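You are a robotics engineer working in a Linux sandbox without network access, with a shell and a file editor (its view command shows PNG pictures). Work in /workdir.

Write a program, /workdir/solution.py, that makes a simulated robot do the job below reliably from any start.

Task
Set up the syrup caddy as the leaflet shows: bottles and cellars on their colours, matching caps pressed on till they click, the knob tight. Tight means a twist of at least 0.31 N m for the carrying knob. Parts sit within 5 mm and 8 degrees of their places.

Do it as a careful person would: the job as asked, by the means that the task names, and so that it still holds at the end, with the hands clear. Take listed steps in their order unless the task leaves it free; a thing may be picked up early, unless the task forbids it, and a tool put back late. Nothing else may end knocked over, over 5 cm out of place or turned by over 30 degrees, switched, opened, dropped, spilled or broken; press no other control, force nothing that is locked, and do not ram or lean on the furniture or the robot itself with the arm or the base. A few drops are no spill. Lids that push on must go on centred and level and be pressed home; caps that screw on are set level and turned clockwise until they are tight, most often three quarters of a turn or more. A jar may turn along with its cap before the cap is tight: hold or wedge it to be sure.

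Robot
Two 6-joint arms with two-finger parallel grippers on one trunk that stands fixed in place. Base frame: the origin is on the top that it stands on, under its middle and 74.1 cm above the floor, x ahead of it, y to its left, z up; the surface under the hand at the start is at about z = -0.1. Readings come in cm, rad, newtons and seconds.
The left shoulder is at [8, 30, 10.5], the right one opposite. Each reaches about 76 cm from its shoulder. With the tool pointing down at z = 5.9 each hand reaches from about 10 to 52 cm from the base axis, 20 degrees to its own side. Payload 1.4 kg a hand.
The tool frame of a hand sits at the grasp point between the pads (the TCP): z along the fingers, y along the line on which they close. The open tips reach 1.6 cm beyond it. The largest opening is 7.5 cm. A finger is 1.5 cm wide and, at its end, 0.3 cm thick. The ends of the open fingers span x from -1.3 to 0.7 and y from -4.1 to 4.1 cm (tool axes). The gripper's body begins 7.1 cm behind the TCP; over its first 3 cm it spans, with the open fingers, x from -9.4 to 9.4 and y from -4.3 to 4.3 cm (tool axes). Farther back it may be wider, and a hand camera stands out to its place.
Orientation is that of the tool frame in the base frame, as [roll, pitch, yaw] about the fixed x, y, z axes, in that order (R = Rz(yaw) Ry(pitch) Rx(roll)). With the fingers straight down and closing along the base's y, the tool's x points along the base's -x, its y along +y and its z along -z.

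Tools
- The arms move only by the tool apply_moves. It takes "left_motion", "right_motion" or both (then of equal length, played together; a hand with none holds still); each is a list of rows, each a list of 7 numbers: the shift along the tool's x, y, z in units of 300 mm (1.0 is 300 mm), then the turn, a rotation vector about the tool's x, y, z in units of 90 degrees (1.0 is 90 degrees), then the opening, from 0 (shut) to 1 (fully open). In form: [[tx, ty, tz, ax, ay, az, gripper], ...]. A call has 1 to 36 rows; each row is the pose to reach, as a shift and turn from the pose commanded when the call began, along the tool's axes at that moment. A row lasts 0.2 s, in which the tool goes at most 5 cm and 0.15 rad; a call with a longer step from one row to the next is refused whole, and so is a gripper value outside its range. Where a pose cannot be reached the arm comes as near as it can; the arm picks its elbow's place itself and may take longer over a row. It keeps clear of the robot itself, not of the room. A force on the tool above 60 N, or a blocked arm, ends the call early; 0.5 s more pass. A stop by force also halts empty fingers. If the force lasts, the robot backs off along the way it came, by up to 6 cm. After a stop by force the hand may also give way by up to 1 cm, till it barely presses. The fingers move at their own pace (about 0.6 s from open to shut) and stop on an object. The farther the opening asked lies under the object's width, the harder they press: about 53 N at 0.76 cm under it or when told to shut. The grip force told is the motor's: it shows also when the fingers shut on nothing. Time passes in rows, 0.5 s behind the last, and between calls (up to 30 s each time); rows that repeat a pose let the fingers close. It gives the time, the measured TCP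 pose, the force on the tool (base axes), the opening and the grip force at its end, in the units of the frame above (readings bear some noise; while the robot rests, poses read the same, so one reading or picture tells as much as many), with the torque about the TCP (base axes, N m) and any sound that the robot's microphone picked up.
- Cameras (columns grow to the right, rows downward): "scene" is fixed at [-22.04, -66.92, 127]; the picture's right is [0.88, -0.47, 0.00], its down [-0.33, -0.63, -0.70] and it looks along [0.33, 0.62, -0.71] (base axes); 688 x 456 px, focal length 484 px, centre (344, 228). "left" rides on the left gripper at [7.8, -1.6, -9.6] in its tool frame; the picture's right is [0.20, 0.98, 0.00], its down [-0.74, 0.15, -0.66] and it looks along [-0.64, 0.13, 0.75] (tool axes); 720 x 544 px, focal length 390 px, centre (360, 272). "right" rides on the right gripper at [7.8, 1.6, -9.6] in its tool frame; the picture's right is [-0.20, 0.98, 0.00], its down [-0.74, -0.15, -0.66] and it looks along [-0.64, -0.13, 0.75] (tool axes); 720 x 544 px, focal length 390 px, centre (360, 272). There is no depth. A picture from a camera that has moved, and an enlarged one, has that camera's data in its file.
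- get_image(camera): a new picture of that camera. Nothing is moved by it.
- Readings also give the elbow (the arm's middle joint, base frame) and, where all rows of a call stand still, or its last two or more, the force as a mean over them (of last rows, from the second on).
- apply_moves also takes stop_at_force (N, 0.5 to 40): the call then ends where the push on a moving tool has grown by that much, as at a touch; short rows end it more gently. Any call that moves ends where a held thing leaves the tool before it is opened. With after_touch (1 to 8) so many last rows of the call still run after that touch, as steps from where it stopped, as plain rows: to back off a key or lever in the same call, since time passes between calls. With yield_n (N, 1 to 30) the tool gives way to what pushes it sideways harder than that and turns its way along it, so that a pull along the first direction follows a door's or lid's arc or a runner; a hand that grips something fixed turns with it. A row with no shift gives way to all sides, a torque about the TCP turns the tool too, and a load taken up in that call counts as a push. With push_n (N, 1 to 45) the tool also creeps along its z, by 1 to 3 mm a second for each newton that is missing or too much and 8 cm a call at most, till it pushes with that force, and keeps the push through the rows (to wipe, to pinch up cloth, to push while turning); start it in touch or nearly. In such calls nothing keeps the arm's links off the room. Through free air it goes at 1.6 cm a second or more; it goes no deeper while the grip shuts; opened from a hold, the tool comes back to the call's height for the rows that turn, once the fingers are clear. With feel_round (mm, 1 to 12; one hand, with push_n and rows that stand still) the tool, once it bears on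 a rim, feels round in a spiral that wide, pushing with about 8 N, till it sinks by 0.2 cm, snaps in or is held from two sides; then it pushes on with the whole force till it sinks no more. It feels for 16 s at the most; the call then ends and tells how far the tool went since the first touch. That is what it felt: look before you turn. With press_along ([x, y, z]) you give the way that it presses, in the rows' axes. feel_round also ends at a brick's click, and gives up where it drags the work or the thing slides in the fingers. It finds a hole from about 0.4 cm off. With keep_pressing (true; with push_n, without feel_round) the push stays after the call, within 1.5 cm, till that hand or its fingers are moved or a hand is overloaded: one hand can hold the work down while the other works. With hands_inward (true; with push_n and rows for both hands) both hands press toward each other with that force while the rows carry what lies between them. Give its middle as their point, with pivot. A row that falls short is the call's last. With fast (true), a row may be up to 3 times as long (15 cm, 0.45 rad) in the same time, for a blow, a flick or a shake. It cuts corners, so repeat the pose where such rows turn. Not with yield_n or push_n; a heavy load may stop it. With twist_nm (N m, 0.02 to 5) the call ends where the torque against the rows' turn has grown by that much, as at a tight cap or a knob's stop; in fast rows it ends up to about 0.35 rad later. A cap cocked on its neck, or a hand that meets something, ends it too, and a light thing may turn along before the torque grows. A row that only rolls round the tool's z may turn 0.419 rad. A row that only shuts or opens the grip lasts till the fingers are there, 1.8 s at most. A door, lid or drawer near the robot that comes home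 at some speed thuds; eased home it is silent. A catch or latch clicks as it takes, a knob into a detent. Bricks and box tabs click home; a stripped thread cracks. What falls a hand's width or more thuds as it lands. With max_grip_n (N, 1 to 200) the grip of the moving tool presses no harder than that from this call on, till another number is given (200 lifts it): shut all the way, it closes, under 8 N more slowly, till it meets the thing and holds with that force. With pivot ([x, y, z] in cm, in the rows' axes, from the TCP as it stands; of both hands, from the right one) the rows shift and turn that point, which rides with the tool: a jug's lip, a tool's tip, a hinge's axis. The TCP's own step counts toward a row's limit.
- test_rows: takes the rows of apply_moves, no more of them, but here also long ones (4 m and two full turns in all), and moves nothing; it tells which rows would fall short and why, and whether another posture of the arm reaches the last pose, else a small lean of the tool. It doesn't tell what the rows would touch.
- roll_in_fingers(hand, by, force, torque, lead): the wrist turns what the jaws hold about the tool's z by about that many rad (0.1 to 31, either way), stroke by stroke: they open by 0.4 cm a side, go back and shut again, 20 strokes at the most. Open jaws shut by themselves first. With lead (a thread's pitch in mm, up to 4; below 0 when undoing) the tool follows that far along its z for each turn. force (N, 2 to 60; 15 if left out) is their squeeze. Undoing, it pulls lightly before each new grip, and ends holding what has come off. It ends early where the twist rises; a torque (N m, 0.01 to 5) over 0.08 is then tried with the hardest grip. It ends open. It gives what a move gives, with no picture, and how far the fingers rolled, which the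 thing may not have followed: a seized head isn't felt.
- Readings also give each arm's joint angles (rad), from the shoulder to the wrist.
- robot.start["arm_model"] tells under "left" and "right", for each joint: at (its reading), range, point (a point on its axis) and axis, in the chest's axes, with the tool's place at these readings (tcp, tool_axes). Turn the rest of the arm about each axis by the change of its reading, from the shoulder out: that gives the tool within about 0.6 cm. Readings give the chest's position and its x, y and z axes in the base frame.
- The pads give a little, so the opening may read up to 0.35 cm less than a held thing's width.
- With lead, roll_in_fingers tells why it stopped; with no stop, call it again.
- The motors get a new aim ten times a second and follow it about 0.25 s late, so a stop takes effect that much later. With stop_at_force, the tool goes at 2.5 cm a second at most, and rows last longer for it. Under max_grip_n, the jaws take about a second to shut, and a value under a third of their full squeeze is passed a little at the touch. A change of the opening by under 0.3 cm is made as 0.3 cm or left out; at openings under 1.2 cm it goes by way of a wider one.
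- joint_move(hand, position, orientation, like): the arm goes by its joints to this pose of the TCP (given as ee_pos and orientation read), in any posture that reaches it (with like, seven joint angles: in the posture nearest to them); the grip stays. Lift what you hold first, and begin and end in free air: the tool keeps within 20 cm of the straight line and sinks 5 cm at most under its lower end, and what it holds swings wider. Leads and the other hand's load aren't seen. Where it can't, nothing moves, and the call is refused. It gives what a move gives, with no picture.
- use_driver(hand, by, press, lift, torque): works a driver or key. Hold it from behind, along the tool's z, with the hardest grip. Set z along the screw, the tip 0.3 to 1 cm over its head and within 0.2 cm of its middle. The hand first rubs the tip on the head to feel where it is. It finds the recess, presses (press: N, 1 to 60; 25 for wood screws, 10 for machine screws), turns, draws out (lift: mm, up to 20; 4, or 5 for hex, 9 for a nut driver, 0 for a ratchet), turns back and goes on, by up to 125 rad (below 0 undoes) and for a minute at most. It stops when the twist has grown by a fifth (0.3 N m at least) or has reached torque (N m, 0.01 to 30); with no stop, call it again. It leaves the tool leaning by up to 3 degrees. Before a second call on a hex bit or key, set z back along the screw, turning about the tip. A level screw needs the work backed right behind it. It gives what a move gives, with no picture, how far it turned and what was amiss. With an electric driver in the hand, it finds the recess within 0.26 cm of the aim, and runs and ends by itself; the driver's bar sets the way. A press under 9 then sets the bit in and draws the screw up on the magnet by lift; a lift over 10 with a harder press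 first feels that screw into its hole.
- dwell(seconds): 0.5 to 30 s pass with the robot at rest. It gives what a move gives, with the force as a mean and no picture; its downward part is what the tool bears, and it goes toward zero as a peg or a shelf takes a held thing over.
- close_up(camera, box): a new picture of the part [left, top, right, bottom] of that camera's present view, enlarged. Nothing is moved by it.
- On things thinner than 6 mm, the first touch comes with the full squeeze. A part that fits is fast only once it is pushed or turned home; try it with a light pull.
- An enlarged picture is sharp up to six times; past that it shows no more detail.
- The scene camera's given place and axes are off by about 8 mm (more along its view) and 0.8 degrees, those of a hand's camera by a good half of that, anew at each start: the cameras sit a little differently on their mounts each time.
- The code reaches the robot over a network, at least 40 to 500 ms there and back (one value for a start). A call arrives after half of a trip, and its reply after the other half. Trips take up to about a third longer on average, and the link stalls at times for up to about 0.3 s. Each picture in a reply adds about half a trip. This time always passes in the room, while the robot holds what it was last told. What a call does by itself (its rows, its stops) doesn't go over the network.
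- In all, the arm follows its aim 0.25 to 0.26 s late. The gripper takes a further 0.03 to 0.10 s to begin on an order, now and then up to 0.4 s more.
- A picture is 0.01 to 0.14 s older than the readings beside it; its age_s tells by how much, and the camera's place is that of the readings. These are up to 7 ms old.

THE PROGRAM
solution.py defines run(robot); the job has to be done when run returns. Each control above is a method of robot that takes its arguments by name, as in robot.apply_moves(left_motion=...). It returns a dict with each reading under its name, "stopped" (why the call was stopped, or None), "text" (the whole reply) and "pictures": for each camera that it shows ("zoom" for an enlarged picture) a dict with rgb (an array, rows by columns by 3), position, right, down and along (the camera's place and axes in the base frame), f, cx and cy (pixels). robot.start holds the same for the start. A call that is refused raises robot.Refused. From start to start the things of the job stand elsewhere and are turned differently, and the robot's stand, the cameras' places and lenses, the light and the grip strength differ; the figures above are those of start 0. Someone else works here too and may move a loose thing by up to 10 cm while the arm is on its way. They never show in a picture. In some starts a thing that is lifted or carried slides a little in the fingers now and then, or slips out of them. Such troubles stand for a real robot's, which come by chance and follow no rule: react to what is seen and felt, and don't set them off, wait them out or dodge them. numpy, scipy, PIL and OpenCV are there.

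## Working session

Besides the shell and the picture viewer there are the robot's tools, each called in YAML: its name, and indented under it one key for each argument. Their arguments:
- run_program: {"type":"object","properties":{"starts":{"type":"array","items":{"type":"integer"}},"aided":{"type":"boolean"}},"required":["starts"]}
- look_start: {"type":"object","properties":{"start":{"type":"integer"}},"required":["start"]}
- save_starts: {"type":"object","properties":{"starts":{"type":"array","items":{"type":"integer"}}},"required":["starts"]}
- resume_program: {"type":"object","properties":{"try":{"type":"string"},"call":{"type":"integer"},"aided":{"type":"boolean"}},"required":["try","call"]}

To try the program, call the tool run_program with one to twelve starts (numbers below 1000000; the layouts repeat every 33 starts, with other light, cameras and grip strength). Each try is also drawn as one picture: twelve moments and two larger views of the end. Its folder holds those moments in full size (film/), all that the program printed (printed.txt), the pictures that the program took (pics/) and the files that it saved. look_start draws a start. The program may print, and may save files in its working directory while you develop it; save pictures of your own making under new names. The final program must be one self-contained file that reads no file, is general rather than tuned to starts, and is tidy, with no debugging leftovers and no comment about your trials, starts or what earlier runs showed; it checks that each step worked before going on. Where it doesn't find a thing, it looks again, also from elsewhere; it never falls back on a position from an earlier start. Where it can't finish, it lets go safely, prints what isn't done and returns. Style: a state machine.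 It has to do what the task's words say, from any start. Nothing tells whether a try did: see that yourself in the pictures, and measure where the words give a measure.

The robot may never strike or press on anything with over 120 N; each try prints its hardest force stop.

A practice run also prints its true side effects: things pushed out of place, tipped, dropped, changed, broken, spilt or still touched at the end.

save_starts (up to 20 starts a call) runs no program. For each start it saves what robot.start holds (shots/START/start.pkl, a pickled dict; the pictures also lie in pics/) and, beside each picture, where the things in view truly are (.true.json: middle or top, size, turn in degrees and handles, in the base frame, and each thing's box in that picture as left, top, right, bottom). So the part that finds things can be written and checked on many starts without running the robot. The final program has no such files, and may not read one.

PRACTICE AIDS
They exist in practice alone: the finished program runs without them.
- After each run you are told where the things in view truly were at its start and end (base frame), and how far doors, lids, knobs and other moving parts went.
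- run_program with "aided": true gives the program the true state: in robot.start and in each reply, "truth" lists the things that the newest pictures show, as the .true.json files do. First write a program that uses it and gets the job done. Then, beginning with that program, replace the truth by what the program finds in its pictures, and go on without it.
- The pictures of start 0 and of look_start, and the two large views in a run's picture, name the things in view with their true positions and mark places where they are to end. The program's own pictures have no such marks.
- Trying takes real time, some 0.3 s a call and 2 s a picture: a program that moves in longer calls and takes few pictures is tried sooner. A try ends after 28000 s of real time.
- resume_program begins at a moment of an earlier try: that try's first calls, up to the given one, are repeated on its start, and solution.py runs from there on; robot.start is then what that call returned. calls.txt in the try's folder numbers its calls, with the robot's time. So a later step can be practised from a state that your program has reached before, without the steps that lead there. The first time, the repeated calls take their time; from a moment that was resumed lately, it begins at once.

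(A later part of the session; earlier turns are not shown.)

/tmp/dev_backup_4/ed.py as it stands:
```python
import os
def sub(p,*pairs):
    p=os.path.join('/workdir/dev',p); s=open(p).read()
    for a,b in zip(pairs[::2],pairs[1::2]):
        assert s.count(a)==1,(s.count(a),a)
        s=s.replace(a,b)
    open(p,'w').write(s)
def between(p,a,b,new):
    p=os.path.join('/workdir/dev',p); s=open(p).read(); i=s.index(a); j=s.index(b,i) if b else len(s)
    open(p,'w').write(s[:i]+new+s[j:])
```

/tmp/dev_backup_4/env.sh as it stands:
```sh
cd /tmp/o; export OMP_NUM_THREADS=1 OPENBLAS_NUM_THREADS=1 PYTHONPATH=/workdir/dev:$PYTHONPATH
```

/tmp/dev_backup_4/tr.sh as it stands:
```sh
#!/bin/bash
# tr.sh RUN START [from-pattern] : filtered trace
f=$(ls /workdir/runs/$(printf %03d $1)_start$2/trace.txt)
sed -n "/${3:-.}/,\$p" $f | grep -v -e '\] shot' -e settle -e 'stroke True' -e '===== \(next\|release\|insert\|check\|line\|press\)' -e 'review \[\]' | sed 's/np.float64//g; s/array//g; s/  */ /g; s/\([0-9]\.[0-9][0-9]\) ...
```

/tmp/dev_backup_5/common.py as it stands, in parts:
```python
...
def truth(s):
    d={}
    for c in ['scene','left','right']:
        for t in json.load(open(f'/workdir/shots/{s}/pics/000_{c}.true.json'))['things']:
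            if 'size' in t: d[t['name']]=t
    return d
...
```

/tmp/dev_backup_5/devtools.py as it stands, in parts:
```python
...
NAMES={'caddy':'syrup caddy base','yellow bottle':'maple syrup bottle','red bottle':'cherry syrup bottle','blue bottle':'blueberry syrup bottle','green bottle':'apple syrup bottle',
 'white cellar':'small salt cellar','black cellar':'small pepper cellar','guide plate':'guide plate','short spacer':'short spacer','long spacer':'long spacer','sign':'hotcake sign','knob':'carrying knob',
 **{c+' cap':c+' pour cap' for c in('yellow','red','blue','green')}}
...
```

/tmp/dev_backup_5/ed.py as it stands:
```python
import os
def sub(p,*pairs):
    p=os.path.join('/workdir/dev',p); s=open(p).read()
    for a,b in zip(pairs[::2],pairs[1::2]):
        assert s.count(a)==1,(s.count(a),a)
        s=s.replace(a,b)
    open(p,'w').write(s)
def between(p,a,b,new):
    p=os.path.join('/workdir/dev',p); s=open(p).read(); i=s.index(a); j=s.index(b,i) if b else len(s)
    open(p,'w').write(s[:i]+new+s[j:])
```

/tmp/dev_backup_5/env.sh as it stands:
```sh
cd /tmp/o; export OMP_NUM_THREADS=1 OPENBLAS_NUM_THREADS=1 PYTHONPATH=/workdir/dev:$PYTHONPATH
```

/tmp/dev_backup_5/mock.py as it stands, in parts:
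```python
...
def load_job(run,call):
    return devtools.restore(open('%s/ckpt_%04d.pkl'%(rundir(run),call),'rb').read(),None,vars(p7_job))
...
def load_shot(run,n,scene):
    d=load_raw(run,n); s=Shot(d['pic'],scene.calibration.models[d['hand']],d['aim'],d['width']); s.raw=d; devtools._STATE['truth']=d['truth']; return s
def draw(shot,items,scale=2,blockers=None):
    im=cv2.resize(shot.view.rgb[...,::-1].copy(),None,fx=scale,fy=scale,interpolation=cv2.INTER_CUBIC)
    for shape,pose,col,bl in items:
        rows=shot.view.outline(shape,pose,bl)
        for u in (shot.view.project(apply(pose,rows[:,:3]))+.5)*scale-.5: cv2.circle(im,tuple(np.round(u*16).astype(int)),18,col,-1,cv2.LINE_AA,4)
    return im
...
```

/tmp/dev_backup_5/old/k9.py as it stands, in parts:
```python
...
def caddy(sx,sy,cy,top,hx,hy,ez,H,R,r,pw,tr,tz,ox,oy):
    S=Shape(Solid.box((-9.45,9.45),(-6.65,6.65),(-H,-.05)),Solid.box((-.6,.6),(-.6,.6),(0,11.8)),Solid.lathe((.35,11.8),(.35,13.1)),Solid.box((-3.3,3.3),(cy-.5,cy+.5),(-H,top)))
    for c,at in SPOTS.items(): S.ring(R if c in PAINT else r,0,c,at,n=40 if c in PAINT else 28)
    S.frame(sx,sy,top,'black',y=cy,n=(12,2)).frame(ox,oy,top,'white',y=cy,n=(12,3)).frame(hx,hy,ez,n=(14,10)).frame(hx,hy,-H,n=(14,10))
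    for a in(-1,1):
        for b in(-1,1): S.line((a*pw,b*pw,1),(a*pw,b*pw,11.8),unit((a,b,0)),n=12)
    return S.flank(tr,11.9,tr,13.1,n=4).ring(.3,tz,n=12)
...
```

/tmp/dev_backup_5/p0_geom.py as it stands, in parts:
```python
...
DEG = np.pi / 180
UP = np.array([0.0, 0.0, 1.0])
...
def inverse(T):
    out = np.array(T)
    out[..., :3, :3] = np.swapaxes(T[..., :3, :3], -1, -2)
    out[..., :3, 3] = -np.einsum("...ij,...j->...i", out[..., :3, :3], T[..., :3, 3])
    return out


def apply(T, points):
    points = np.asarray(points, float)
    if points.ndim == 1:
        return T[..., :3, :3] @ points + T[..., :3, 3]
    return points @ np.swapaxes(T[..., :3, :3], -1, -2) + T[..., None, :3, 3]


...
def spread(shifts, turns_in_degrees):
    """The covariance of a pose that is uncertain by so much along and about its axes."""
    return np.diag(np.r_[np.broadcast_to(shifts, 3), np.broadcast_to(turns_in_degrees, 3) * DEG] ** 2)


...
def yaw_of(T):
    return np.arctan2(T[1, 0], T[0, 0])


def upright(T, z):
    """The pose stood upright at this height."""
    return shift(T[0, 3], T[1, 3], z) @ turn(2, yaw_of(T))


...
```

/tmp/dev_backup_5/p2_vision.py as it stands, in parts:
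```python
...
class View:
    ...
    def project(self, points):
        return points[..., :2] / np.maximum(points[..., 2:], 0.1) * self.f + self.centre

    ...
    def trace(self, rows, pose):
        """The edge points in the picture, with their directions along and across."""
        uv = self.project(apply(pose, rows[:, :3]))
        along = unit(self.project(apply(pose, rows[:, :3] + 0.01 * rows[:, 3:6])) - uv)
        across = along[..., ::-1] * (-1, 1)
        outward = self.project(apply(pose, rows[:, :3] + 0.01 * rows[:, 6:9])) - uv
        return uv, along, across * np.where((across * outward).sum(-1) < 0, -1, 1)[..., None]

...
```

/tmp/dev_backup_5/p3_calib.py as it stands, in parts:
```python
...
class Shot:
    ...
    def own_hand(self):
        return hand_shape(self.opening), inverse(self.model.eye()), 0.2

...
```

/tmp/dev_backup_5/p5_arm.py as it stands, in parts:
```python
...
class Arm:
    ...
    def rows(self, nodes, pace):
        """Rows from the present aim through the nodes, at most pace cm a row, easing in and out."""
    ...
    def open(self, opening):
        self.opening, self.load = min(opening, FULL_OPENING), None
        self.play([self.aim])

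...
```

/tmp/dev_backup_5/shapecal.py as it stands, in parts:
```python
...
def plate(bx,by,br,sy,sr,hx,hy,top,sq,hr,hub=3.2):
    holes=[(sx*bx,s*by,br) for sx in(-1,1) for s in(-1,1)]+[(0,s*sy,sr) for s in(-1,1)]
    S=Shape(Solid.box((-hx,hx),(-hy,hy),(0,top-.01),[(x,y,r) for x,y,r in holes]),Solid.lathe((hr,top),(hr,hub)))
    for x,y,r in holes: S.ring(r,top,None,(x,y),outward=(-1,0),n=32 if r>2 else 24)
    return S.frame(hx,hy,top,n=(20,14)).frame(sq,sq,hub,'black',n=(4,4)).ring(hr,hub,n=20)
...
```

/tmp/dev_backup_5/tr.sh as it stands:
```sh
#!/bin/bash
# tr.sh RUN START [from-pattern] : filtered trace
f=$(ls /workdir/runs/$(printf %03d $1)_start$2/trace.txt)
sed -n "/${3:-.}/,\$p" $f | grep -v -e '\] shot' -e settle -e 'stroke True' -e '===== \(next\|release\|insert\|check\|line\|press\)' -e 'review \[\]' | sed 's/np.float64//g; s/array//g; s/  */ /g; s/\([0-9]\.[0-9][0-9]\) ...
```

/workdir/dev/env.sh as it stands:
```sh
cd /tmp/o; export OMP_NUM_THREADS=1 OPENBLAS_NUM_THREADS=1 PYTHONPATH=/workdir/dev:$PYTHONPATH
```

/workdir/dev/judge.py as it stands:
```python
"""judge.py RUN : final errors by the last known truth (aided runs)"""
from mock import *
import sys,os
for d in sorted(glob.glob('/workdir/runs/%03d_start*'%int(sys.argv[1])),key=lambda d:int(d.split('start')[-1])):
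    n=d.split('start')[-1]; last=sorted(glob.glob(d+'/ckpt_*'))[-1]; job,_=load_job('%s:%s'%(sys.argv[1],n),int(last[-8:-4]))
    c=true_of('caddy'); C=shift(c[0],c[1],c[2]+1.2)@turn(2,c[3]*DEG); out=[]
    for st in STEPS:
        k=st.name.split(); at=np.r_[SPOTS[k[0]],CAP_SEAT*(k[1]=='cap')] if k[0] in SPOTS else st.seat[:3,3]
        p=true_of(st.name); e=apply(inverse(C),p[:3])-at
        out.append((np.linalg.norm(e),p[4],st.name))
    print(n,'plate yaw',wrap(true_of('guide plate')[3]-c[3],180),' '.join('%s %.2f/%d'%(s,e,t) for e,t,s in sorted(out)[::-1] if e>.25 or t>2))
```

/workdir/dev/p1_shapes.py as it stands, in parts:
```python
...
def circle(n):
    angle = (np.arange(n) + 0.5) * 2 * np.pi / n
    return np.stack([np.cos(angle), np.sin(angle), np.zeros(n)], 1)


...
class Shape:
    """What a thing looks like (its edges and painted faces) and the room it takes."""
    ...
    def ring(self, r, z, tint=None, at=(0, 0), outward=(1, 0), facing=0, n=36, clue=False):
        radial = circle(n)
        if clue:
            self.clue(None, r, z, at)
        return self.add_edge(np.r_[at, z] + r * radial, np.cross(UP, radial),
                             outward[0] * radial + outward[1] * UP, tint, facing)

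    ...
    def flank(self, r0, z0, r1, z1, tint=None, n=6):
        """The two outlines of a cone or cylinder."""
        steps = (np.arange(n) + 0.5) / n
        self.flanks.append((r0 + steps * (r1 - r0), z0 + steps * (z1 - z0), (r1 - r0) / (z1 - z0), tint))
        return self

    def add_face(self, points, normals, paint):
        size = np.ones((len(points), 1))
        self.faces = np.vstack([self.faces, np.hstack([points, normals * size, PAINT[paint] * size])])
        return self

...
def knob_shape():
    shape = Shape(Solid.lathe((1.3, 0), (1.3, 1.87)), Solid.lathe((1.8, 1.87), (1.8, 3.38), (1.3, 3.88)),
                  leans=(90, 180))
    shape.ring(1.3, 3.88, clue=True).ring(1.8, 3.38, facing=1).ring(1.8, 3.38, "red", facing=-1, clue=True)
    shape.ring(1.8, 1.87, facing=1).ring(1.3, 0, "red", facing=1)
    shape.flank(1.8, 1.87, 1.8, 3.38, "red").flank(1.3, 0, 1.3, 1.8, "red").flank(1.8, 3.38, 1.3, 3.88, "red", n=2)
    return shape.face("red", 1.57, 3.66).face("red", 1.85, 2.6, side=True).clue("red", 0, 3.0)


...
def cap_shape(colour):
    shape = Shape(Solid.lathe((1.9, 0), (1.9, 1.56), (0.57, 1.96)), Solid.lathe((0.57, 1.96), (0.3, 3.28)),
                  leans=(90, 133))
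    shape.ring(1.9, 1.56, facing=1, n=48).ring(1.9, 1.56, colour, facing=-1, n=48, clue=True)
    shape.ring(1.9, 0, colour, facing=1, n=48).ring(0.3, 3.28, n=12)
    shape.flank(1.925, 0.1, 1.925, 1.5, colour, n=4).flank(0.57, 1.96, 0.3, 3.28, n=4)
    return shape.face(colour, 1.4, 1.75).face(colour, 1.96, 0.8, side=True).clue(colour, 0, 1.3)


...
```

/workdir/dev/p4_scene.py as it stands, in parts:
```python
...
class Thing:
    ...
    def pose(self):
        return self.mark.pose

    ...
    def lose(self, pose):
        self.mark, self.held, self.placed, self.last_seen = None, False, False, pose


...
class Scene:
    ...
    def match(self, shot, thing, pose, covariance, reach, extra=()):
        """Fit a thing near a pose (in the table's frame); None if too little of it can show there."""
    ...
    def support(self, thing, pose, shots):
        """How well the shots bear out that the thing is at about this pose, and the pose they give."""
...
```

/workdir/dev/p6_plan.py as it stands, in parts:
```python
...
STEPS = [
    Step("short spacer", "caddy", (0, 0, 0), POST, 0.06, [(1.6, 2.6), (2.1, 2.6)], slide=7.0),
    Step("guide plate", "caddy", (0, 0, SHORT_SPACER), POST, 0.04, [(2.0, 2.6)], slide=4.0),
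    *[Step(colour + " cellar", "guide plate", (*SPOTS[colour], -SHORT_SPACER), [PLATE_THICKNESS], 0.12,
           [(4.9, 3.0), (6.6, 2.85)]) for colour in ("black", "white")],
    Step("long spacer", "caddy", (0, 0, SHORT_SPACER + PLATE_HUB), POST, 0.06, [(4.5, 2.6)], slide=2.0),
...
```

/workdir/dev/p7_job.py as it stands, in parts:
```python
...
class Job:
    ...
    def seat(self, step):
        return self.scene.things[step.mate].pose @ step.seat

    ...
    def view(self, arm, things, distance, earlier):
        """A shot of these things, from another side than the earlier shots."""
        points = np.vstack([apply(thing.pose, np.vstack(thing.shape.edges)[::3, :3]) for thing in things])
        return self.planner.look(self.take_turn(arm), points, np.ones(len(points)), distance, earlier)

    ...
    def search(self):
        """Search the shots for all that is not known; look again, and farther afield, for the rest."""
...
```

```bash
cd /workdir/dev; W=200 ./tr.sh 35 51 'pick knob' | grep -v '\] \(follow\|memory\)' | sed '/= screw/,$d' | head -40; for s in 49 51 74 77 79; do echo == $s; grep -B14 'jams' ../runs/035_start$s/trace.txt | grep -v -e ===== -e shot -e follow -e review | tail -8 | sed 's/np.float64//g; s/array//g; s/  */ /g' | cut -c1-200; done; grep 'at knob' ../runs/035_start51/trace.txt | head -2
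. /workdir/dev/env.sh; cat > /tmp/o/j2.py <<'E'
from mock import *
for d in sorted(glob.glob('/workdir/runs/035_start*')):
    n=d.split('start')[-1]; last=sorted(glob.glob(d+'/ckpt_*'))[-1]; job,_=load_job('35:'+n,int(last[-8:-4])); S=job.scene
    P=inverse(S.caddy.pose)@S.plate.pose
    print(n,'plate',P[:2,3],(yaw_of(P)/DEG).round(1),'to plate',np.array([np.linalg.norm((inverse(job.seat(st))@S.things[st.name].pose)[:2,3]) for st in STEPS if st.mate=='guide plate']),'to base',np.array([np.linalg.norm((inverse(S.caddy.pose@st.seat)@S.things[st.name].pose)[:2,3]) for st in STEPS if st.mate=='guide plate']))
E
python /tmp/o/j2.py
```

```text
[164|369|64] ===== pick knob
[164|369|64] grasp right rank 0 score -0.45 tilt 12 take -0.20 set -0.22 slide 0.0 False
[166|375|65] hover (114, 0.86) [ 0.02 -0.02 -0. 0. 0. 0. ]
[168|378|65] hover (122, 0.00) [-0.03 -0.01 -0. 0. -0. 0. ]
[168|378|65] review [('knob', 122, 0.01)] 0 0
[168|378|65] TROUBLE pick things are not where they were [ 19.9 -50.5 0.2 -104. 180. ]
[168|378|65] ===== recover knob
[170|381|65] ===== survey knob
[170|381|65] toppled knob []
[176|395|68] find knob [(0.52, [20.0, -50.2]), (0.0, [43.2, -44.6]), (0.0, [34.5, -58.0]), (0.0, [34.9, -43.7]), (0.0, [32.1, -52.7]), (0.0, [34.4, -56.5]), (0.0, [29.2, -56.0]), (0.0, [32.0, -54.3]),
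[176|395|98] toppled knob [(0.51, [19.8, -50.6, 4.1], [0.0, -0.0, -1.0]), (0.51, [19.8, -50.6, 4.1], [0.0, -0.0, -1.0]), (0.51, [19.8, -50.6, 4.1], [0.0, -0.0, -1.0]), (0.51, [19.8, -50.6, 4.1], [0.0,
[184|445|102] find knob [(0.55, [19.9, -50.4]), (0.0, [34.5, -58.4]), (0.0, [43.0, -44.2]), (0.0, [32.0, -54.1]), (0.0, [32.1, -52.6]), (0.0, [31.1, -57.2]), (0.0, [34.2, -46.8]), (0.0, [35.2, -57.0])
[184|445|164] toppled knob [(0.75, [19.8, -50.7, 4.0], [0.0, -0.0, -1.0]), (0.75, [19.8, -50.7, 4.0], [0.0, -0.0, -1.0]), (0.75, [19.8, -50.7, 4.0], [0.0, -0.0, -1.0]), (0.74, [19.8, -50.7, 4.1], [0.0
[184|445|164] at knob [ 19.84 -50.5 4.27 15.21] [ 19.9 -50.5 0.2 -104. 180. ]
[184|445|164] ===== pick knob
[184|445|186] grasp right rank 0 score -2.59 tilt -133 take -1.32 set -1.27 slide 0.0 [ 23.34 -44.52]
[186|481|186] hover False [ 0.03 -0.04 -0.01 0. 0. 0. ]
[188|484|186] hover (95, 0.63) [-0. -0.02 -0.03 0. -0. 0. ]
[190|488|186] gripped 3.50 3.60 30.70 [ 0.01 -0.1 0.05]
[191|490|186] ===== set_down knob
[195|500|186] ===== pick knob
[195|500|189] grasp right rank 0 score -2.07 tilt -58 take -0.46 set -1.60 slide 0.0 [ 23.34 -42.58]
[197|506|189] hover (94, 0.90) [-0.07 0.06 -0.02 -0. -0. -0. ]
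[199|509|189] hover (114, 0.82) [-0.06 0.02 -0. -0. -0. -0. ]
[201|513|190] gripped 3.49 3.60 25.50 [-0.03 -0.02 -0.03]
[202|515|190] ===== set_down knob
[206|524|190] ===== pick knob
[206|524|190] grasp right rank 0 score -0.23 tilt 16 take -0.00 set -0.12 slide 0.0 False
[208|528|190] hover (116, 0.86) [-0.08 -0.02 -0.06 0. -0. 0. ]
[210|531|191] hover (123, 0.91) [-0.06 -0. -0.08 0. -0. 0. ]
[212|535|191] gripped 3.49 3.60 31.60 [ 0. -0.01 0.04]
[215|541|191] in hand (88, 0.84, ([-0.09, -0.03, -0.02, -0.12, -0.17, 0.03])) (89, 0.85, ([-0.1 , -0.03, -0.01, -0.1 , -0.15, 0.13])) [ 22.3 -22.9 15.3 138. 0. ]
[217|544|192] in hand (88, 0.85, ([-0. , 0. , 0. , 0.03, -0.01, -0.01])) (88, 0.86, ([-0. , 0. , 0. , 0.03, -0.02, -0.03])) [ 22.2 -22.8 15.3 138. 0. ]
[220|550|192] peck 0 [0. 0.] [0.01 0.02 0.35] [-0.01 0.02 -0.62] [0.6 0.9 1.8]
[221|551|192] down 0.00 [0.01 0.08 0.73] [ 0.6 -2.2 9.3]
== 49
[619|1275|116] peck 1 [-0.05 0.04] [-0.19 -0.05 0.08] [-0.09 0.12 -0.11] [0.2 1.1 3.8]
[619|1275|116] settle [-0.1 0.22 -0.46] [-0.13 0.49 -0.06 -0.33 -0.01 -0.39]
[620|1277|116] settle [-0.01 0.09 -0.1 ] [-0.19 0.44 -0.24 -0.04 -0.26 -0.52]
[621|1279|116] settle [-0.15 0.04 0.01] [-0.24 -0.11 0.78 -0.74 -0.15 -0.28]
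[623|1282|116] peck 2 [ 0.01 -0.09] [-0.07 -0.1 -0.1 ] [-0.11 -0.07 -0.54] [ 0.7 1.5 -0.3]
[624|1286|116] stood [-0.19 0.01 -0.13] [-0.5 -2.4 -1.3]
[625|1287|116] down 0.00 [-0.1 0.17 1.24] [0.3 1.6 5.9]
[625|1287|116] TROUBLE insert the sign jams on its way in [ 25.3 14.8 2.6 -173. 1. ]
== 51
[527|1177|238] settle [ 0.05 -0.21 0.11] [ 0.68 -0.45 0.4 -0.57 0.12 0.52]
[528|1180|238] settle [ 0.12 -0. 0.04] [ 0.47 -0.34 0.42 -0.41 -0.17 0.22]
[530|1181|238] in hand (84, 1.01, ([ 0. , 0. , -0. , 0.02, -0.04, -0. ])) (84, 0.99, ([ 0. , 0. , -0. , 0.03, -0.02, -0.03])) [ 21.6 -16.3 4.8 -59. 1. ]
[530|1181|238] settle [-0.17 0.07 0.48] [ 0.2 -0.21 -0.07 -0.09 -0.01 0.13]
[531|1184|238] settle [ 0.01 -0. 0.08] [ 0.12 -0.2 0.13 -0.22 -0.08 -0.07]
[532|1186|238] peck 0 [0. 0.] [ 0.01 -0. 0.43] [ 0.1 -0.06 -0.51] [ 0.9 -0.2 1.9]
[533|1187|238] down 0.00 [0.53 0.8 2.27] [-3.5 0.5 17.3]
[533|1187|238] TROUBLE insert the yellow bottle jams on its way in [ 21.9 -16.2 3.3 -58. 4. ]
== 74
[93|234|51] settle [-0.12 0.26 -0.35] [-0.03 -0.1 -1. 0.2 0.09 -0.17]
[95|236|52] in hand (190, 0.89, ([ 0. , 0. , -0. , 0.01, -0. , -0.03])) (191, 0.88, ([ 0. , 0. , -0. , 0.01, -0. , -0.03])) [ 37.9 8.9 15.2 -159. 0. ]
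[95|236|52] settle [-0.13 -0.01 2.24] [-0.16 -0.16 -0.65 -0.24 -0.08 -0.09]
[96|238|52] settle [-0.09 0.13 -0.06] [-0.23 -0.61 0.03 -0.68 -0.17 -0.16]
[97|239|52] settle [-0.03 0.2 0.14] [-0.25 -0.43 -0.07 -0.27 -0.12 -0.21]
[99|242|52] peck 0 [0. 0.] [-0.12 0.05 0.39] [ 0.01 0.11 -0.6 ] [ 0.5 1.5 -0.6]
[100|244|52] down 2.60 [0.04 0.13 8.17] [-5.9 -3. 15.6]
[100|244|52] TROUBLE insert the guide plate jams on its way in [ 38. 8.8 11. -159. 5. ]
== 77
[460|961|87] settle [ 0.1 -0.07 0.11] [ 0.24 -0.75 0.87 -0.29 -0.12 0.38]
[462|963|87] in hand (95, 0.94, ([ 0. , 0. , -0. , 0.02, -0.02, 0.05])) (93, 0.93, ([ 0. , -0. , -0. , -0.02, -0.02, 0.01])) [26.2 1.9 4.8 38. 1. ]
[462|963|88] settle [-0.05 0.09 0.71] [ 0.24 -0.5 0.57 -0.24 -0.06 0.06]
[463|965|88] settle [0.1 0.02 0.06] [-0.02 -0.4 0.6 -0.21 -0.18 -0.09]
[464|967|88] settle [-0.1 -0.06 0.04] [ 0.1 -0.37 0.7 -0.28 -0.16 0. ]
[466|970|88] peck 0 [0. 0.] [-0.04 0.1 0.19] [-0. -0.1 -0.44] [-0.5 -0.7 -0.3]
[467|972|88] down 0.00 [ 0.05 -0.1 2.4 ] [-1.3 0.2 12.4]
[467|972|88] TROUBLE insert the red bottle jams on its way in [26.1 1.7 3.2 38. 2. ]
== 79
[434|934|83] settle [ 0.07 -0.03 0.4 ] [-0.23 -0.08 0.13 -0.28 -0.31 -0.47]
[436|936|83] in hand (92, 0.91, ([ 0.01, -0. , -0.01, -0.04, -0.12, -0.01])) (93, 0.87, ([ 0.01, -0. , -0.02, -0.06, -0.15, 0.04])) [ 36.6 3.2 4.6 -84. 0. ]
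[436|936|83] settle [ 0.25 -0.01 0.88] [-0.19 -0.28 0.92 -0.63 -0.19 -0.23]
[437|939|83] settle [-0.1 0.21 -0.53] [-0.09 -0.29 -0.25 0.08 0.1 0.1 ]
[438|941|83] settle [0.1 0.09 0.06] [-0.29 -0.32 -0.06 -0.02 -0.19 -0.2 ]
[440|944|83] peck 0 [0. 0.] [ 0.11 -0.01 0.54] [ 0.02 0.11 -0.5 ] [ 1.8 -1.4 2. ]
[441|946|83] down 0.00 [-0.1 -0.02 2.46] [ 1.9 -0.1 11.6]
[441|946|83] TROUBLE insert the blue bottle jams on its way in [ 36.2 3.3 2.9 -84. 1. ]
[54|136|43]   at knob [ 17.18 -40.83   0.44  -0.1 ] [ 17.2 -40.8   0.2 138.    0. ]
[184|445|164]   at knob [ 19.84 -50.5    4.27  15.21] [  19.9  -50.5    0.2 -104.   180. ]
38 plate [-0.01 -0.12] -0.1 to plate [0.13 0.16 0.11 0.04 0.19 0.17] to base [0.18 0.05 0.14 0.13 0.19 0.1 ]
47 plate [-0.01  0.  ] 0.0 to plate [0.15 0.07 0.22 0.07 0.2  0.16] to base [0.13 0.06 0.21 0.08 0.18 0.17]
49 plate [0.08 0.02] -0.4 to plate [0.16 0.1  0.09 0.15 0.09 0.11] to base [0.1  0.09 0.14 0.24 0.09 0.12]
51 plate [ 0.04 -0.04] 0.1 to plate [0.24 0.14 0.06 0.1  0.09 0.05] to base [0.24 0.08 0.1  0.15 0.09 0.04]
66 plate [-0.07 -0.14] -0.3 to plate [0.16 0.25 0.38 0.13 0.2  0.08] to base [0.26 0.3  0.56 0.25 0.38 0.06]
68 plate [-0.07 -0.14] -1.5 to plate [0.12 0.25 0.21 0.01 0.09 0.26] to base [0.06 0.43 0.49 0.03 0.38 0.23]
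74 plate [ 0.08 -0.07] -2.0 to plate [0.29 0.25 0.06 0.08 0.39 0.23] to base [0.24 0.18 0.4  0.17 0.33 0.25]
76 plate [-0.01 -0.03] -0.4 to plate [0.03 0.16 0.12 0.07 0.27 0.28] to base [0.04 0.21 0.1  0.06 0.19 0.31]
77 plate [-0.14 -0.22] -1.5 to plate [0.48 0.31 0.11 0.22 0.23 0.11] to base [0.26 0.15 0.3  0.11 0.39 0.15]
78 plate [-0.01  0.04] -1.4 to plate [0.11 0.19 0.09 0.2  0.28 0.05] to base [0.21 0.12 0.14 0.29 0.35 0.17]
79 plate [0.02 0.01] -0.4 to plate [0.12 0.07 0.37 0.37 0.2  0.06] to base [0.13 0.07 0.32 0.33 0.15 0.08]
81 plate [ 0.  -0.1] -0.3 to plate [0.13 0.14 0.21 0.21 0.06 0.32] to base [0.14 0.22 0.27 0.17 0.19 0.26]
```

```bash
. /workdir/dev/env.sh; cat /workdir/dev/common.py; python - <<'E'
from mock import *
for d in sorted(glob.glob('/workdir/shots/*'),key=lambda d:int(d.split('/')[-1])):
    n=int(d.split('/')[-1]); T=truth(n); print(n,[(k,v['tilt']) for k,v in T.items() if v.get('tilt',0)>3 and k in NAMES.values()],[k for k,v in NAMES.items() if v not in T],end='; ')
print(); print(T['carrying knob'])
E
grep -h ' at ' /workdir/runs/0{1,2,3}*/trace.txt | grep -v ' [0-3]\. *\]$' | grep -v None | cut -c1-150 | sort -u | head -20; ls /workdir/runs | cut -c1-3 | uniq -c | tr '\n' ' '; python /workdir/dev/judge.py 25 2>&1 | cut -c1-150; grep -h 'TROUBLE pick things' /workdir/runs/0*/trace.txt | sed 's/  */ /g' | cut -c1-130
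```

```text
import json,glob,pickle,numpy as np
def truth(s):
    d={}
    for c in ['scene','left','right']:
        for t in json.load(open(f'/workdir/shots/{s}/pics/000_{c}.true.json'))['things']:
            if 'size' in t: d[t['name']]=t
    return d
def start(s): return pickle.load(open(f'/workdir/shots/{s}/start.pkl','rb'))
0 [] ['short spacer', 'long spacer']; 1 [] ['white cellar', 'black cellar', 'knob']; 2 [] ['long spacer', 'sign']; 3 [] ['sign', 'knob']; 4 [] ['blue cap']; 5 [] []; 6 [('guide plate', 4)] []; 7 [] ['short spacer']; 8 [] []; 9 [] []; 10 [] []; 11 [] []; 12 [] []; 13 [] ['knob']; 14 [] ['short spacer']; 15 [] []; 16 [] ['short spacer']; 17 [] []; 18 [] ['knob']; 19 [] []; 
{'name': 'carrying knob', 'centre': [27.7, -33.4, 1.5], 'size': [3.6, 3.6, 3.9], 'yaw': 173.0, 'tilt': 0, 'foot_top_z': [-0.5, 3.4]}
[134|292|39]   at black cellar [  24.73   11.39    1.82 -104.14] [21.2 12.2 -0.2 76.  90. ]
[134|292|40]   at black cellar [  24.73   11.39    1.82 -104.14] [21.2 12.2 -0.2 76.  90. ]
[134|293|21]   at black cellar [  24.73   11.39    1.82 -104.06] [21.2 12.2 -0.2 76.  90. ]
[174|336|131]    heard ['right hand out of reach, approached as far as the arm can: row 4 (row 4: joint 4 at its end (1 is at the shoulder); short by 
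[184|445|164]   at knob [ 19.84 -50.5    4.27  15.21] [  19.9  -50.5    0.2 -104.   180. ]
[189|421|50]   at white cellar [19.86 20.57  2.38 62.04] [23. 19.  0. 63. 90.]
[212|387|152]    heard ['right hand out of reach, approached as far as the arm can: row 4 (row 4: joint 4 at its end (1 is at the shoulder); short by 
[224|410|163]    heard ['right hand out of reach, approached as far as the arm can: row 3 (row 3: joint 4 at its end (1 is at the shoulder); short by 
[233|422|163]    heard ['left hand out of reach, approached as far as the arm can: row 4 (row 4: joint 4 at its end (1 is at the shoulder); short by 0
[234|423|163]    heard ['left hand out of reach, approached as far as the arm can: row 1 (row 1: joint 4 at its end (1 is at the shoulder); short by 0
[243|536|72]   at long spacer [ 28.98 -25.42   1.7  -36.01] [ 27.2 -27.9  -0.2 144.   90. ]
[257|457|174]    heard ['right hand out of reach, approached as far as the arm can: row 8 (row 8: joint 3 at its end (1 is at the shoulder); short by 
[259|466|181]    heard ['right hand out of reach, approached as far as the arm can: row 2 (row 2: joint 3 at its end (1 is at the shoulder); short by 
[260|467|181]    heard ['left hand out of reach, approached as far as the arm can: row 1 (row 1: joint 4 at its end (1 is at the shoulder); short by 0
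[270|485|182]    heard ['left hand out of reach, approached as far as the arm can: row 3 (row 3: joint 4 at its end (1 is at the shoulder); short by 0
[274|490|182]    heard ['left hand out of reach, approached as far as the arm can: row 2 (row 2: joint 4 at its end (1 is at the shoulder); short by 1
[294|643|107]   at knob [ 29.45 -42.64   2.21 -47.23] [ 28.1 -44.   -0.4 -46.   90. ]
[413|838|107]    heard ['left hand out of reach, approached as far as the arm can: row 10 (row 10: joint 4 at its end (1 is at the shoulder); short by
[420|800|18]   at green bottle [ 35.41  18.96   2.58 -42.9 ] [ 32.1  15.5  -0.8 -42.   90. ]
[420|800|20]   at green bottle [ 35.41  18.96   2.57 -42.89] [ 32.1  15.5  -0.8 -42.   90. ]
      1 002       1 003       1 004       1 005       3 006       1 007       1 008       1 009       1 010       1 011       8 012       1 013       1 014       1 015       1 016       1 017       1 018       1 019      12 020      12 021       1 022       1 023       2 024      12 025       1 026       1 027       1 028       1 029       1 030       1 031       1 032       1 033       1 034      12 035 1 plate yaw 0.0 
4 plate yaw 0.0 
5 plate yaw 0.0 blue cap 36.05/0 red bottle 34.39/0 green bottle 32.89/0 yellow cap 29.66/0 green cap 29.15/0 blue bottle 28.47/0 sign 25.78/0 yellow 
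7 plate yaw 0.0 
9 plate yaw 0.0 
14 plate yaw 0.0 sign 28.45/0 yellow cap 6.29/44 yellow bottle 2.40/44
16 plate yaw -1.0 sign 39.28/0 yellow cap 28.67/127
17 plate yaw -1.0 
18 plate yaw 1.0 sign 28.43/0 yellow cap 27.07/0 red cap 0.28/0 white cellar 0.26/0
19 plate yaw -1.0 green cap 0.39/0 green bottle 0.39/0
36 plate yaw 0.0 yellow cap 0.31/0 yellow bottle 0.31/0 green cap 0.28/0 green bottle 0.28/0
39 plate yaw 0.0 white cellar 0.28/0 yellow cap 0.27/0 yellow bottle 0.27/0
[461|928|94] TROUBLE pick things are not where they were [ 24.5 23.6 -0.5 -107. 0. ]
[240|503|78] TROUBLE pick things are not where they were [ 21.1 -9.2 12.9 -160. 0. ]
[326|676|90] TROUBLE pick things are not where they were [ 19.8 -10.6 12.6 31. 0. ]
[164|382|81] TROUBLE pick things are not where they were [ 37.4 -18. 0.4 -78. 0. ]
[230|540|103] TROUBLE pick things are not where they were [ 39.5 -16.8 0.4 -130. 0. ]
[684|1390|161] TROUBLE pick things are not where they were [ 24.2 30.2 -0.3 -154. 127. ]
[129|316|74] TROUBLE pick things are not where they were [14.3 34.2 -0.4 89. 0. ]
[139|336|79] TROUBLE pick things are not where they were [14.3 34.2 -0.4 89. 0. ]
[157|382|87] TROUBLE pick things are not where they were [14.3 34.2 -0.4 89. 0. ]
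[169|409|92] TROUBLE pick things are not where they were [14.3 34.2 -0.4 89. 0. ]
[168|378|65] TROUBLE pick things are not where they were [ 19.9 -50.5 0.2 -104. 180. ]
[188|488|73] TROUBLE pick things are not where they were [ 33. -19.3 -0.3 10. 0. ]
[398|937|66] TROUBLE pick things are not where they were [ 30.6 2.8 13. -63. 0. ]
[432|1020|76] TROUBLE pick things are not where they were [ 30.7 2.8 13. -95. 0. ]
```

```bash
. /workdir/dev/env.sh; grep -n 'shot' /workdir/runs/035_start51/trace.txt | sed -n '/\[16[0-9]|/,/\[184/p' | head -9; python - <<'E'
import glob,re,collections
D=collections.defaultdict(list)
for f in glob.glob('/workdir/runs/0[23]5*/trace.txt'):
    for l in open(f):
        m=re.search(r'===== (\w+) (.*)',l)
        if m: step=m.group(2).split()[-1]
        if '] peck' in l: D[step].append(float(re.findall(r'\[([^\]]*)\]',l)[3].split()[2]))
import numpy as np
for k,v in D.items(): print(k,np.histogram(v,np.arange(-.9,.3,.1))[0])
E
```

```text
250:[164|369|63] shot 48 right
257:[166|375|64] shot 49 right
260:[168|378|65] shot 50 right
268:[172|384|65] shot 51 right
269:[174|391|65] shot 52 right
270:[176|395|66] shot 53 right
273:[179|432|98] shot 54 right
274:[181|436|99] shot 55 right
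275:[184|445|99] shot 56 right
spacer [ 2  7 17 13  4  4  0  0  0  0  0]
plate [2 7 8 7 0 0 0 0 0 0 0]
cellar [ 0  6 12 14  9  5  1  1  0  0  0]
knob [ 0  2 16  3  3  0  1  0  0  0  0]
bottle [ 4  8 18 34 23  7  2  0  1  0  0]
cap [ 5 14 23 24 14  2  3  6 12  0  0]
sign [ 0  0  7  9  5  0  0  1 11 18  0]
```

```bash
. /workdir/dev/env.sh; cat > /tmp/o/kn.py <<'E'
from mock import *
job,_=load_job('35:51',184); S=job.scene; t=S.things['knob']; pose=t.pose; up=upright(pose,.4); t.lose(pose); rows=[[],[]]
shots=[load_shot('35:51',n,S) for n in range(51,59)]
for s in shots:
    for k,p in enumerate((pose,up)):
        f=S.match(s,t,p,spread((.5,.5,.2),1),.6)
        if not f: continue
        print(k,f.seen,round(f.quality,2),end=' | ')
        im=draw(s,[(t.shape,f.pose,(255,255,0),[s.own_hand()])]*(k==0),3); u=(s.view.project(apply(f.pose,t.shape.middle))*3).astype(int)
        im=cv2.copyMakeBorder(im,300,300,300,300,0)[u[1]+140:u[1]+460,u[0]+140:u[0]+460]; rows[k].append(im)
    print()
print(S.support(t,pose,shots[:3])[0],S.support(t,up,shots[:3])[0],S.support(t,pose,shots[:6])[0],S.support(t,up,shots[:6])[0])
n=min(map(len,rows)); cv2.imwrite('/workdir/pics/m.png',np.vstack([np.hstack(r[:n]) for r in rows]))
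E
python /tmp/o/kn.py
```

```text
0 78 0.73 | 1 118 0.62 | 
1 57 0.63 | 

0 85 0.82 | 1 125 0.49 | 
0 40 0.85 | 1 42 0.74 | 
0 56 0.77 | 1 101 0.5 | 
1 40 0.68 | 
0 96 0.66 | 1 116 0.4 | 
0.49107909960478835 0.5179031016598991 0.7430920746836598 0.5384682947614874
```

View /workdir/pics/m.png

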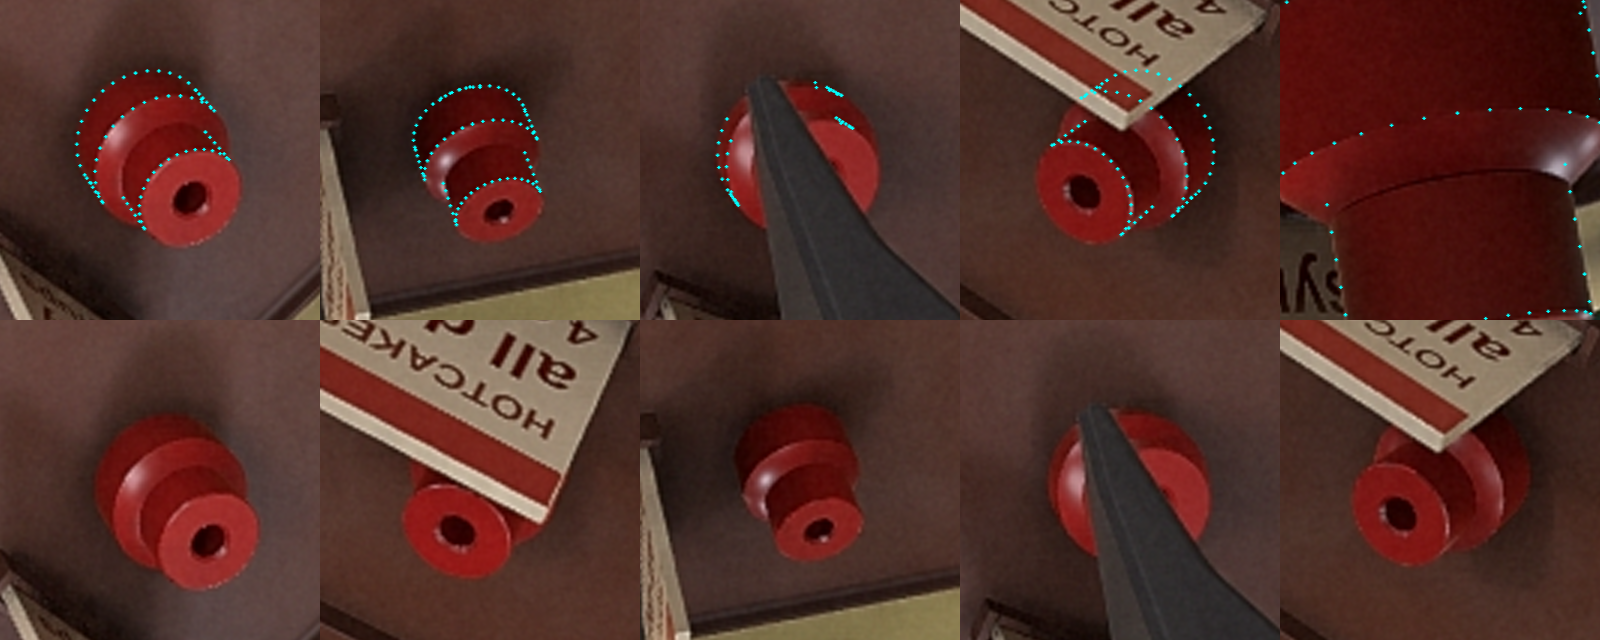

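```bash
cd /workdir/dev; python - <<'E'
from ed import *
sub('p1_shapes.py','''    shape.ring(1.8, 1.87, facing=1).ring(1.3, 0, "red", facing=1)
''','''    shape.ring(1.8, 1.87, facing=1).ring(1.3, 0, "red").ring(0.42, 0, "black").add_face(0.9 * circle(16), -UP, "red")
''')
E
. /workdir/dev/env.sh; python /tmp/o/kn.py; grep -n 'shot' /workdir/runs/032_start4/trace.txt | sed -n '/\[5[67][0-9]|/p; /\[65[0-9]|/p'
sed "s/35:51',184/32:4',576/; s/'knob'/'blue cap'/; s/35:51/32:4/; s/range(51,59)/(100,101,102,103,104)/" /tmp/o/kn.py > /tmp/o/cp.py; python /tmp/o/cp.py
```

```text
0 133 0.83 | 1 118 0.62 | 
0 71 0.87 | 1 57 0.63 | 

0 139 0.88 | 1 127 0.48 | 
0 43 0.81 | 1 42 0.74 | 
0 111 0.81 | 1 102 0.5 | 
0 60 0.95 | 1 40 0.68 | 
0 150 0.68 | 1 119 0.39 | 
0.7898644597197196 0.5179031016598991 0.8225005934915428 0.5390676426806761
216:[571|1159|65] shot 99 left
217:[573|1164|66] shot 100 left
218:[576|1171|66] shot 101 left
336:[650|1342|130] shot 116 right
339:[652|1344|130] shot 117 right
0 59 0.54 | 1 86 0.16 | 
0 28 0.75 | 1 68 0.29 | 
0 80 0.6 | 1 96 0.18 | 
0 85 0.58 | 1 94 0.19 | 

0.517317117969361 0.1285392676629613 0.5306436978184456 0.13933785305757723
```

View /workdir/pics/m.png

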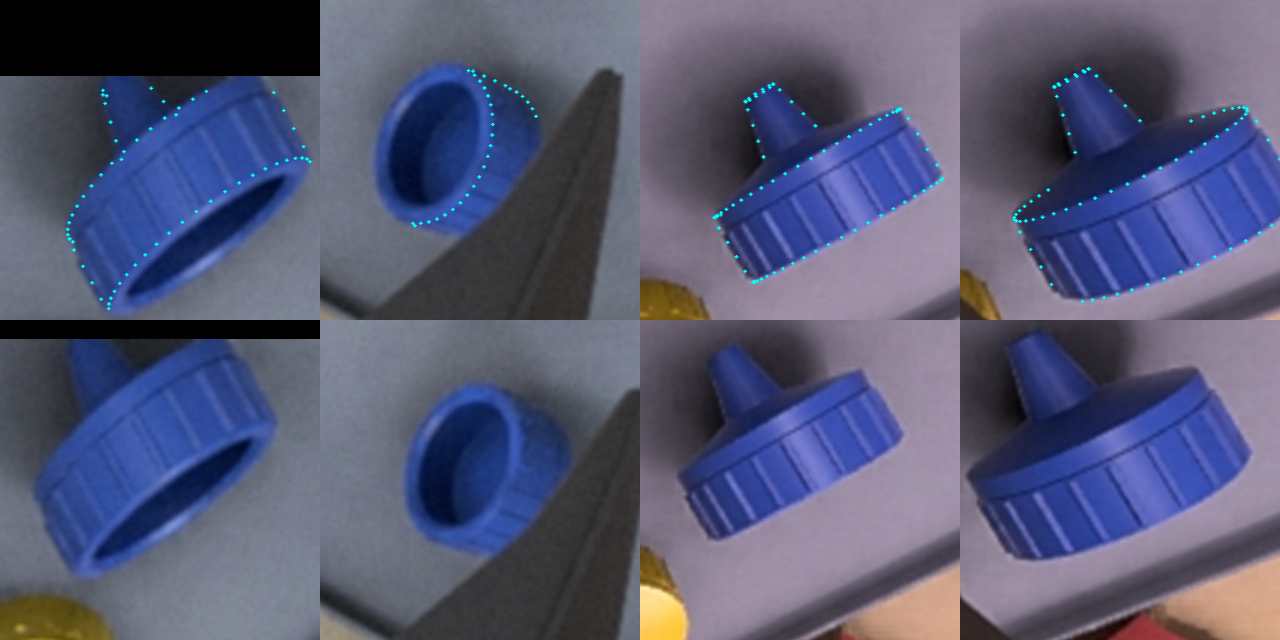

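```bash
cd /workdir/dev; python - <<'E'
from ed import *
sub('p1_shapes.py','''    shape.ring(1.9, 0, colour, facing=1, n=48).ring(0.3, 3.28, n=12)
''','''    shape.ring(1.9, 0, colour, n=48).ring(0.3, 3.28, n=12).ring(1.53, 0, "black").add_face(1.7 * circle(16), -UP, colour)
''')
E
. /workdir/dev/env.sh; sed -i 's/(100,101,102,103,104)/(99,100,101,102,103,116,117)/' /tmp/o/cp.py; python /tmp/o/cp.py; grep -h -A2 'TROUBLE' /workdir/runs/025_start16/trace.txt | head -12 | cut -c1-200; cat > /tmp/o/bt.py <<'E'
from mock import *
job,_=load_job('32:4',420); S=job.scene; t=S.things['green bottle']; ims=[]
for n in (68,69,70):
    s=load_shot('32:4',n,S); f=S.match(s,t,t.pose,spread(.3,2),.5)
    im=draw(s,[(Shape(*t.shape.solids).ring(2.3,0,n=24).flank(2.3,0,2.3,3,n=6),f.pose,(0,0,255),[])],5); u=(s.view.project(apply(f.pose,(0,0,1)))*5).astype(int)
    ims.append(cv2.copyMakeBorder(im,300,300,300,300,0)[u[1]+20:u[1]+580,u[0]+20:u[0]+580])
cv2.imwrite('/workdir/pics/m.png',np.hstack(ims))
E
python /tmp/o/bt.py
```

```text
0 108 0.83 | 1 88 0.33 | 
0 122 0.56 | 1 80 0.19 | 
0 94 0.76 | 1 69 0.38 | 
0 109 0.57 | 1 100 0.21 | 
0 87 0.56 | 1 98 0.18 | 
0 44 0.64 | 1 37 0.24 | 
0 97 0.62 | 1 97 0.13 | 
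0.7023854302898485 0.2231586516753579 0.6617509936401378 0.217356168973126
[164|382|81] TROUBLE pick things are not where they were [ 37.4 -18.    0.4 -78.    0. ]
[164|382|81] ===== recover long spacer
[166|385|81] ===== survey long spacer
--
[230|540|103] TROUBLE pick things are not where they were [  39.5  -16.8    0.4 -130.     0. ]
[230|540|103] ===== recover knob
[232|543|103] ===== survey knob
--
[684|1390|161] TROUBLE pick things are not where they were [  24.2   30.2   -0.3 -154.   127. ]
[684|1390|161] ===== recover yellow cap
[686|1392|161] ===== survey yellow cap
--
```

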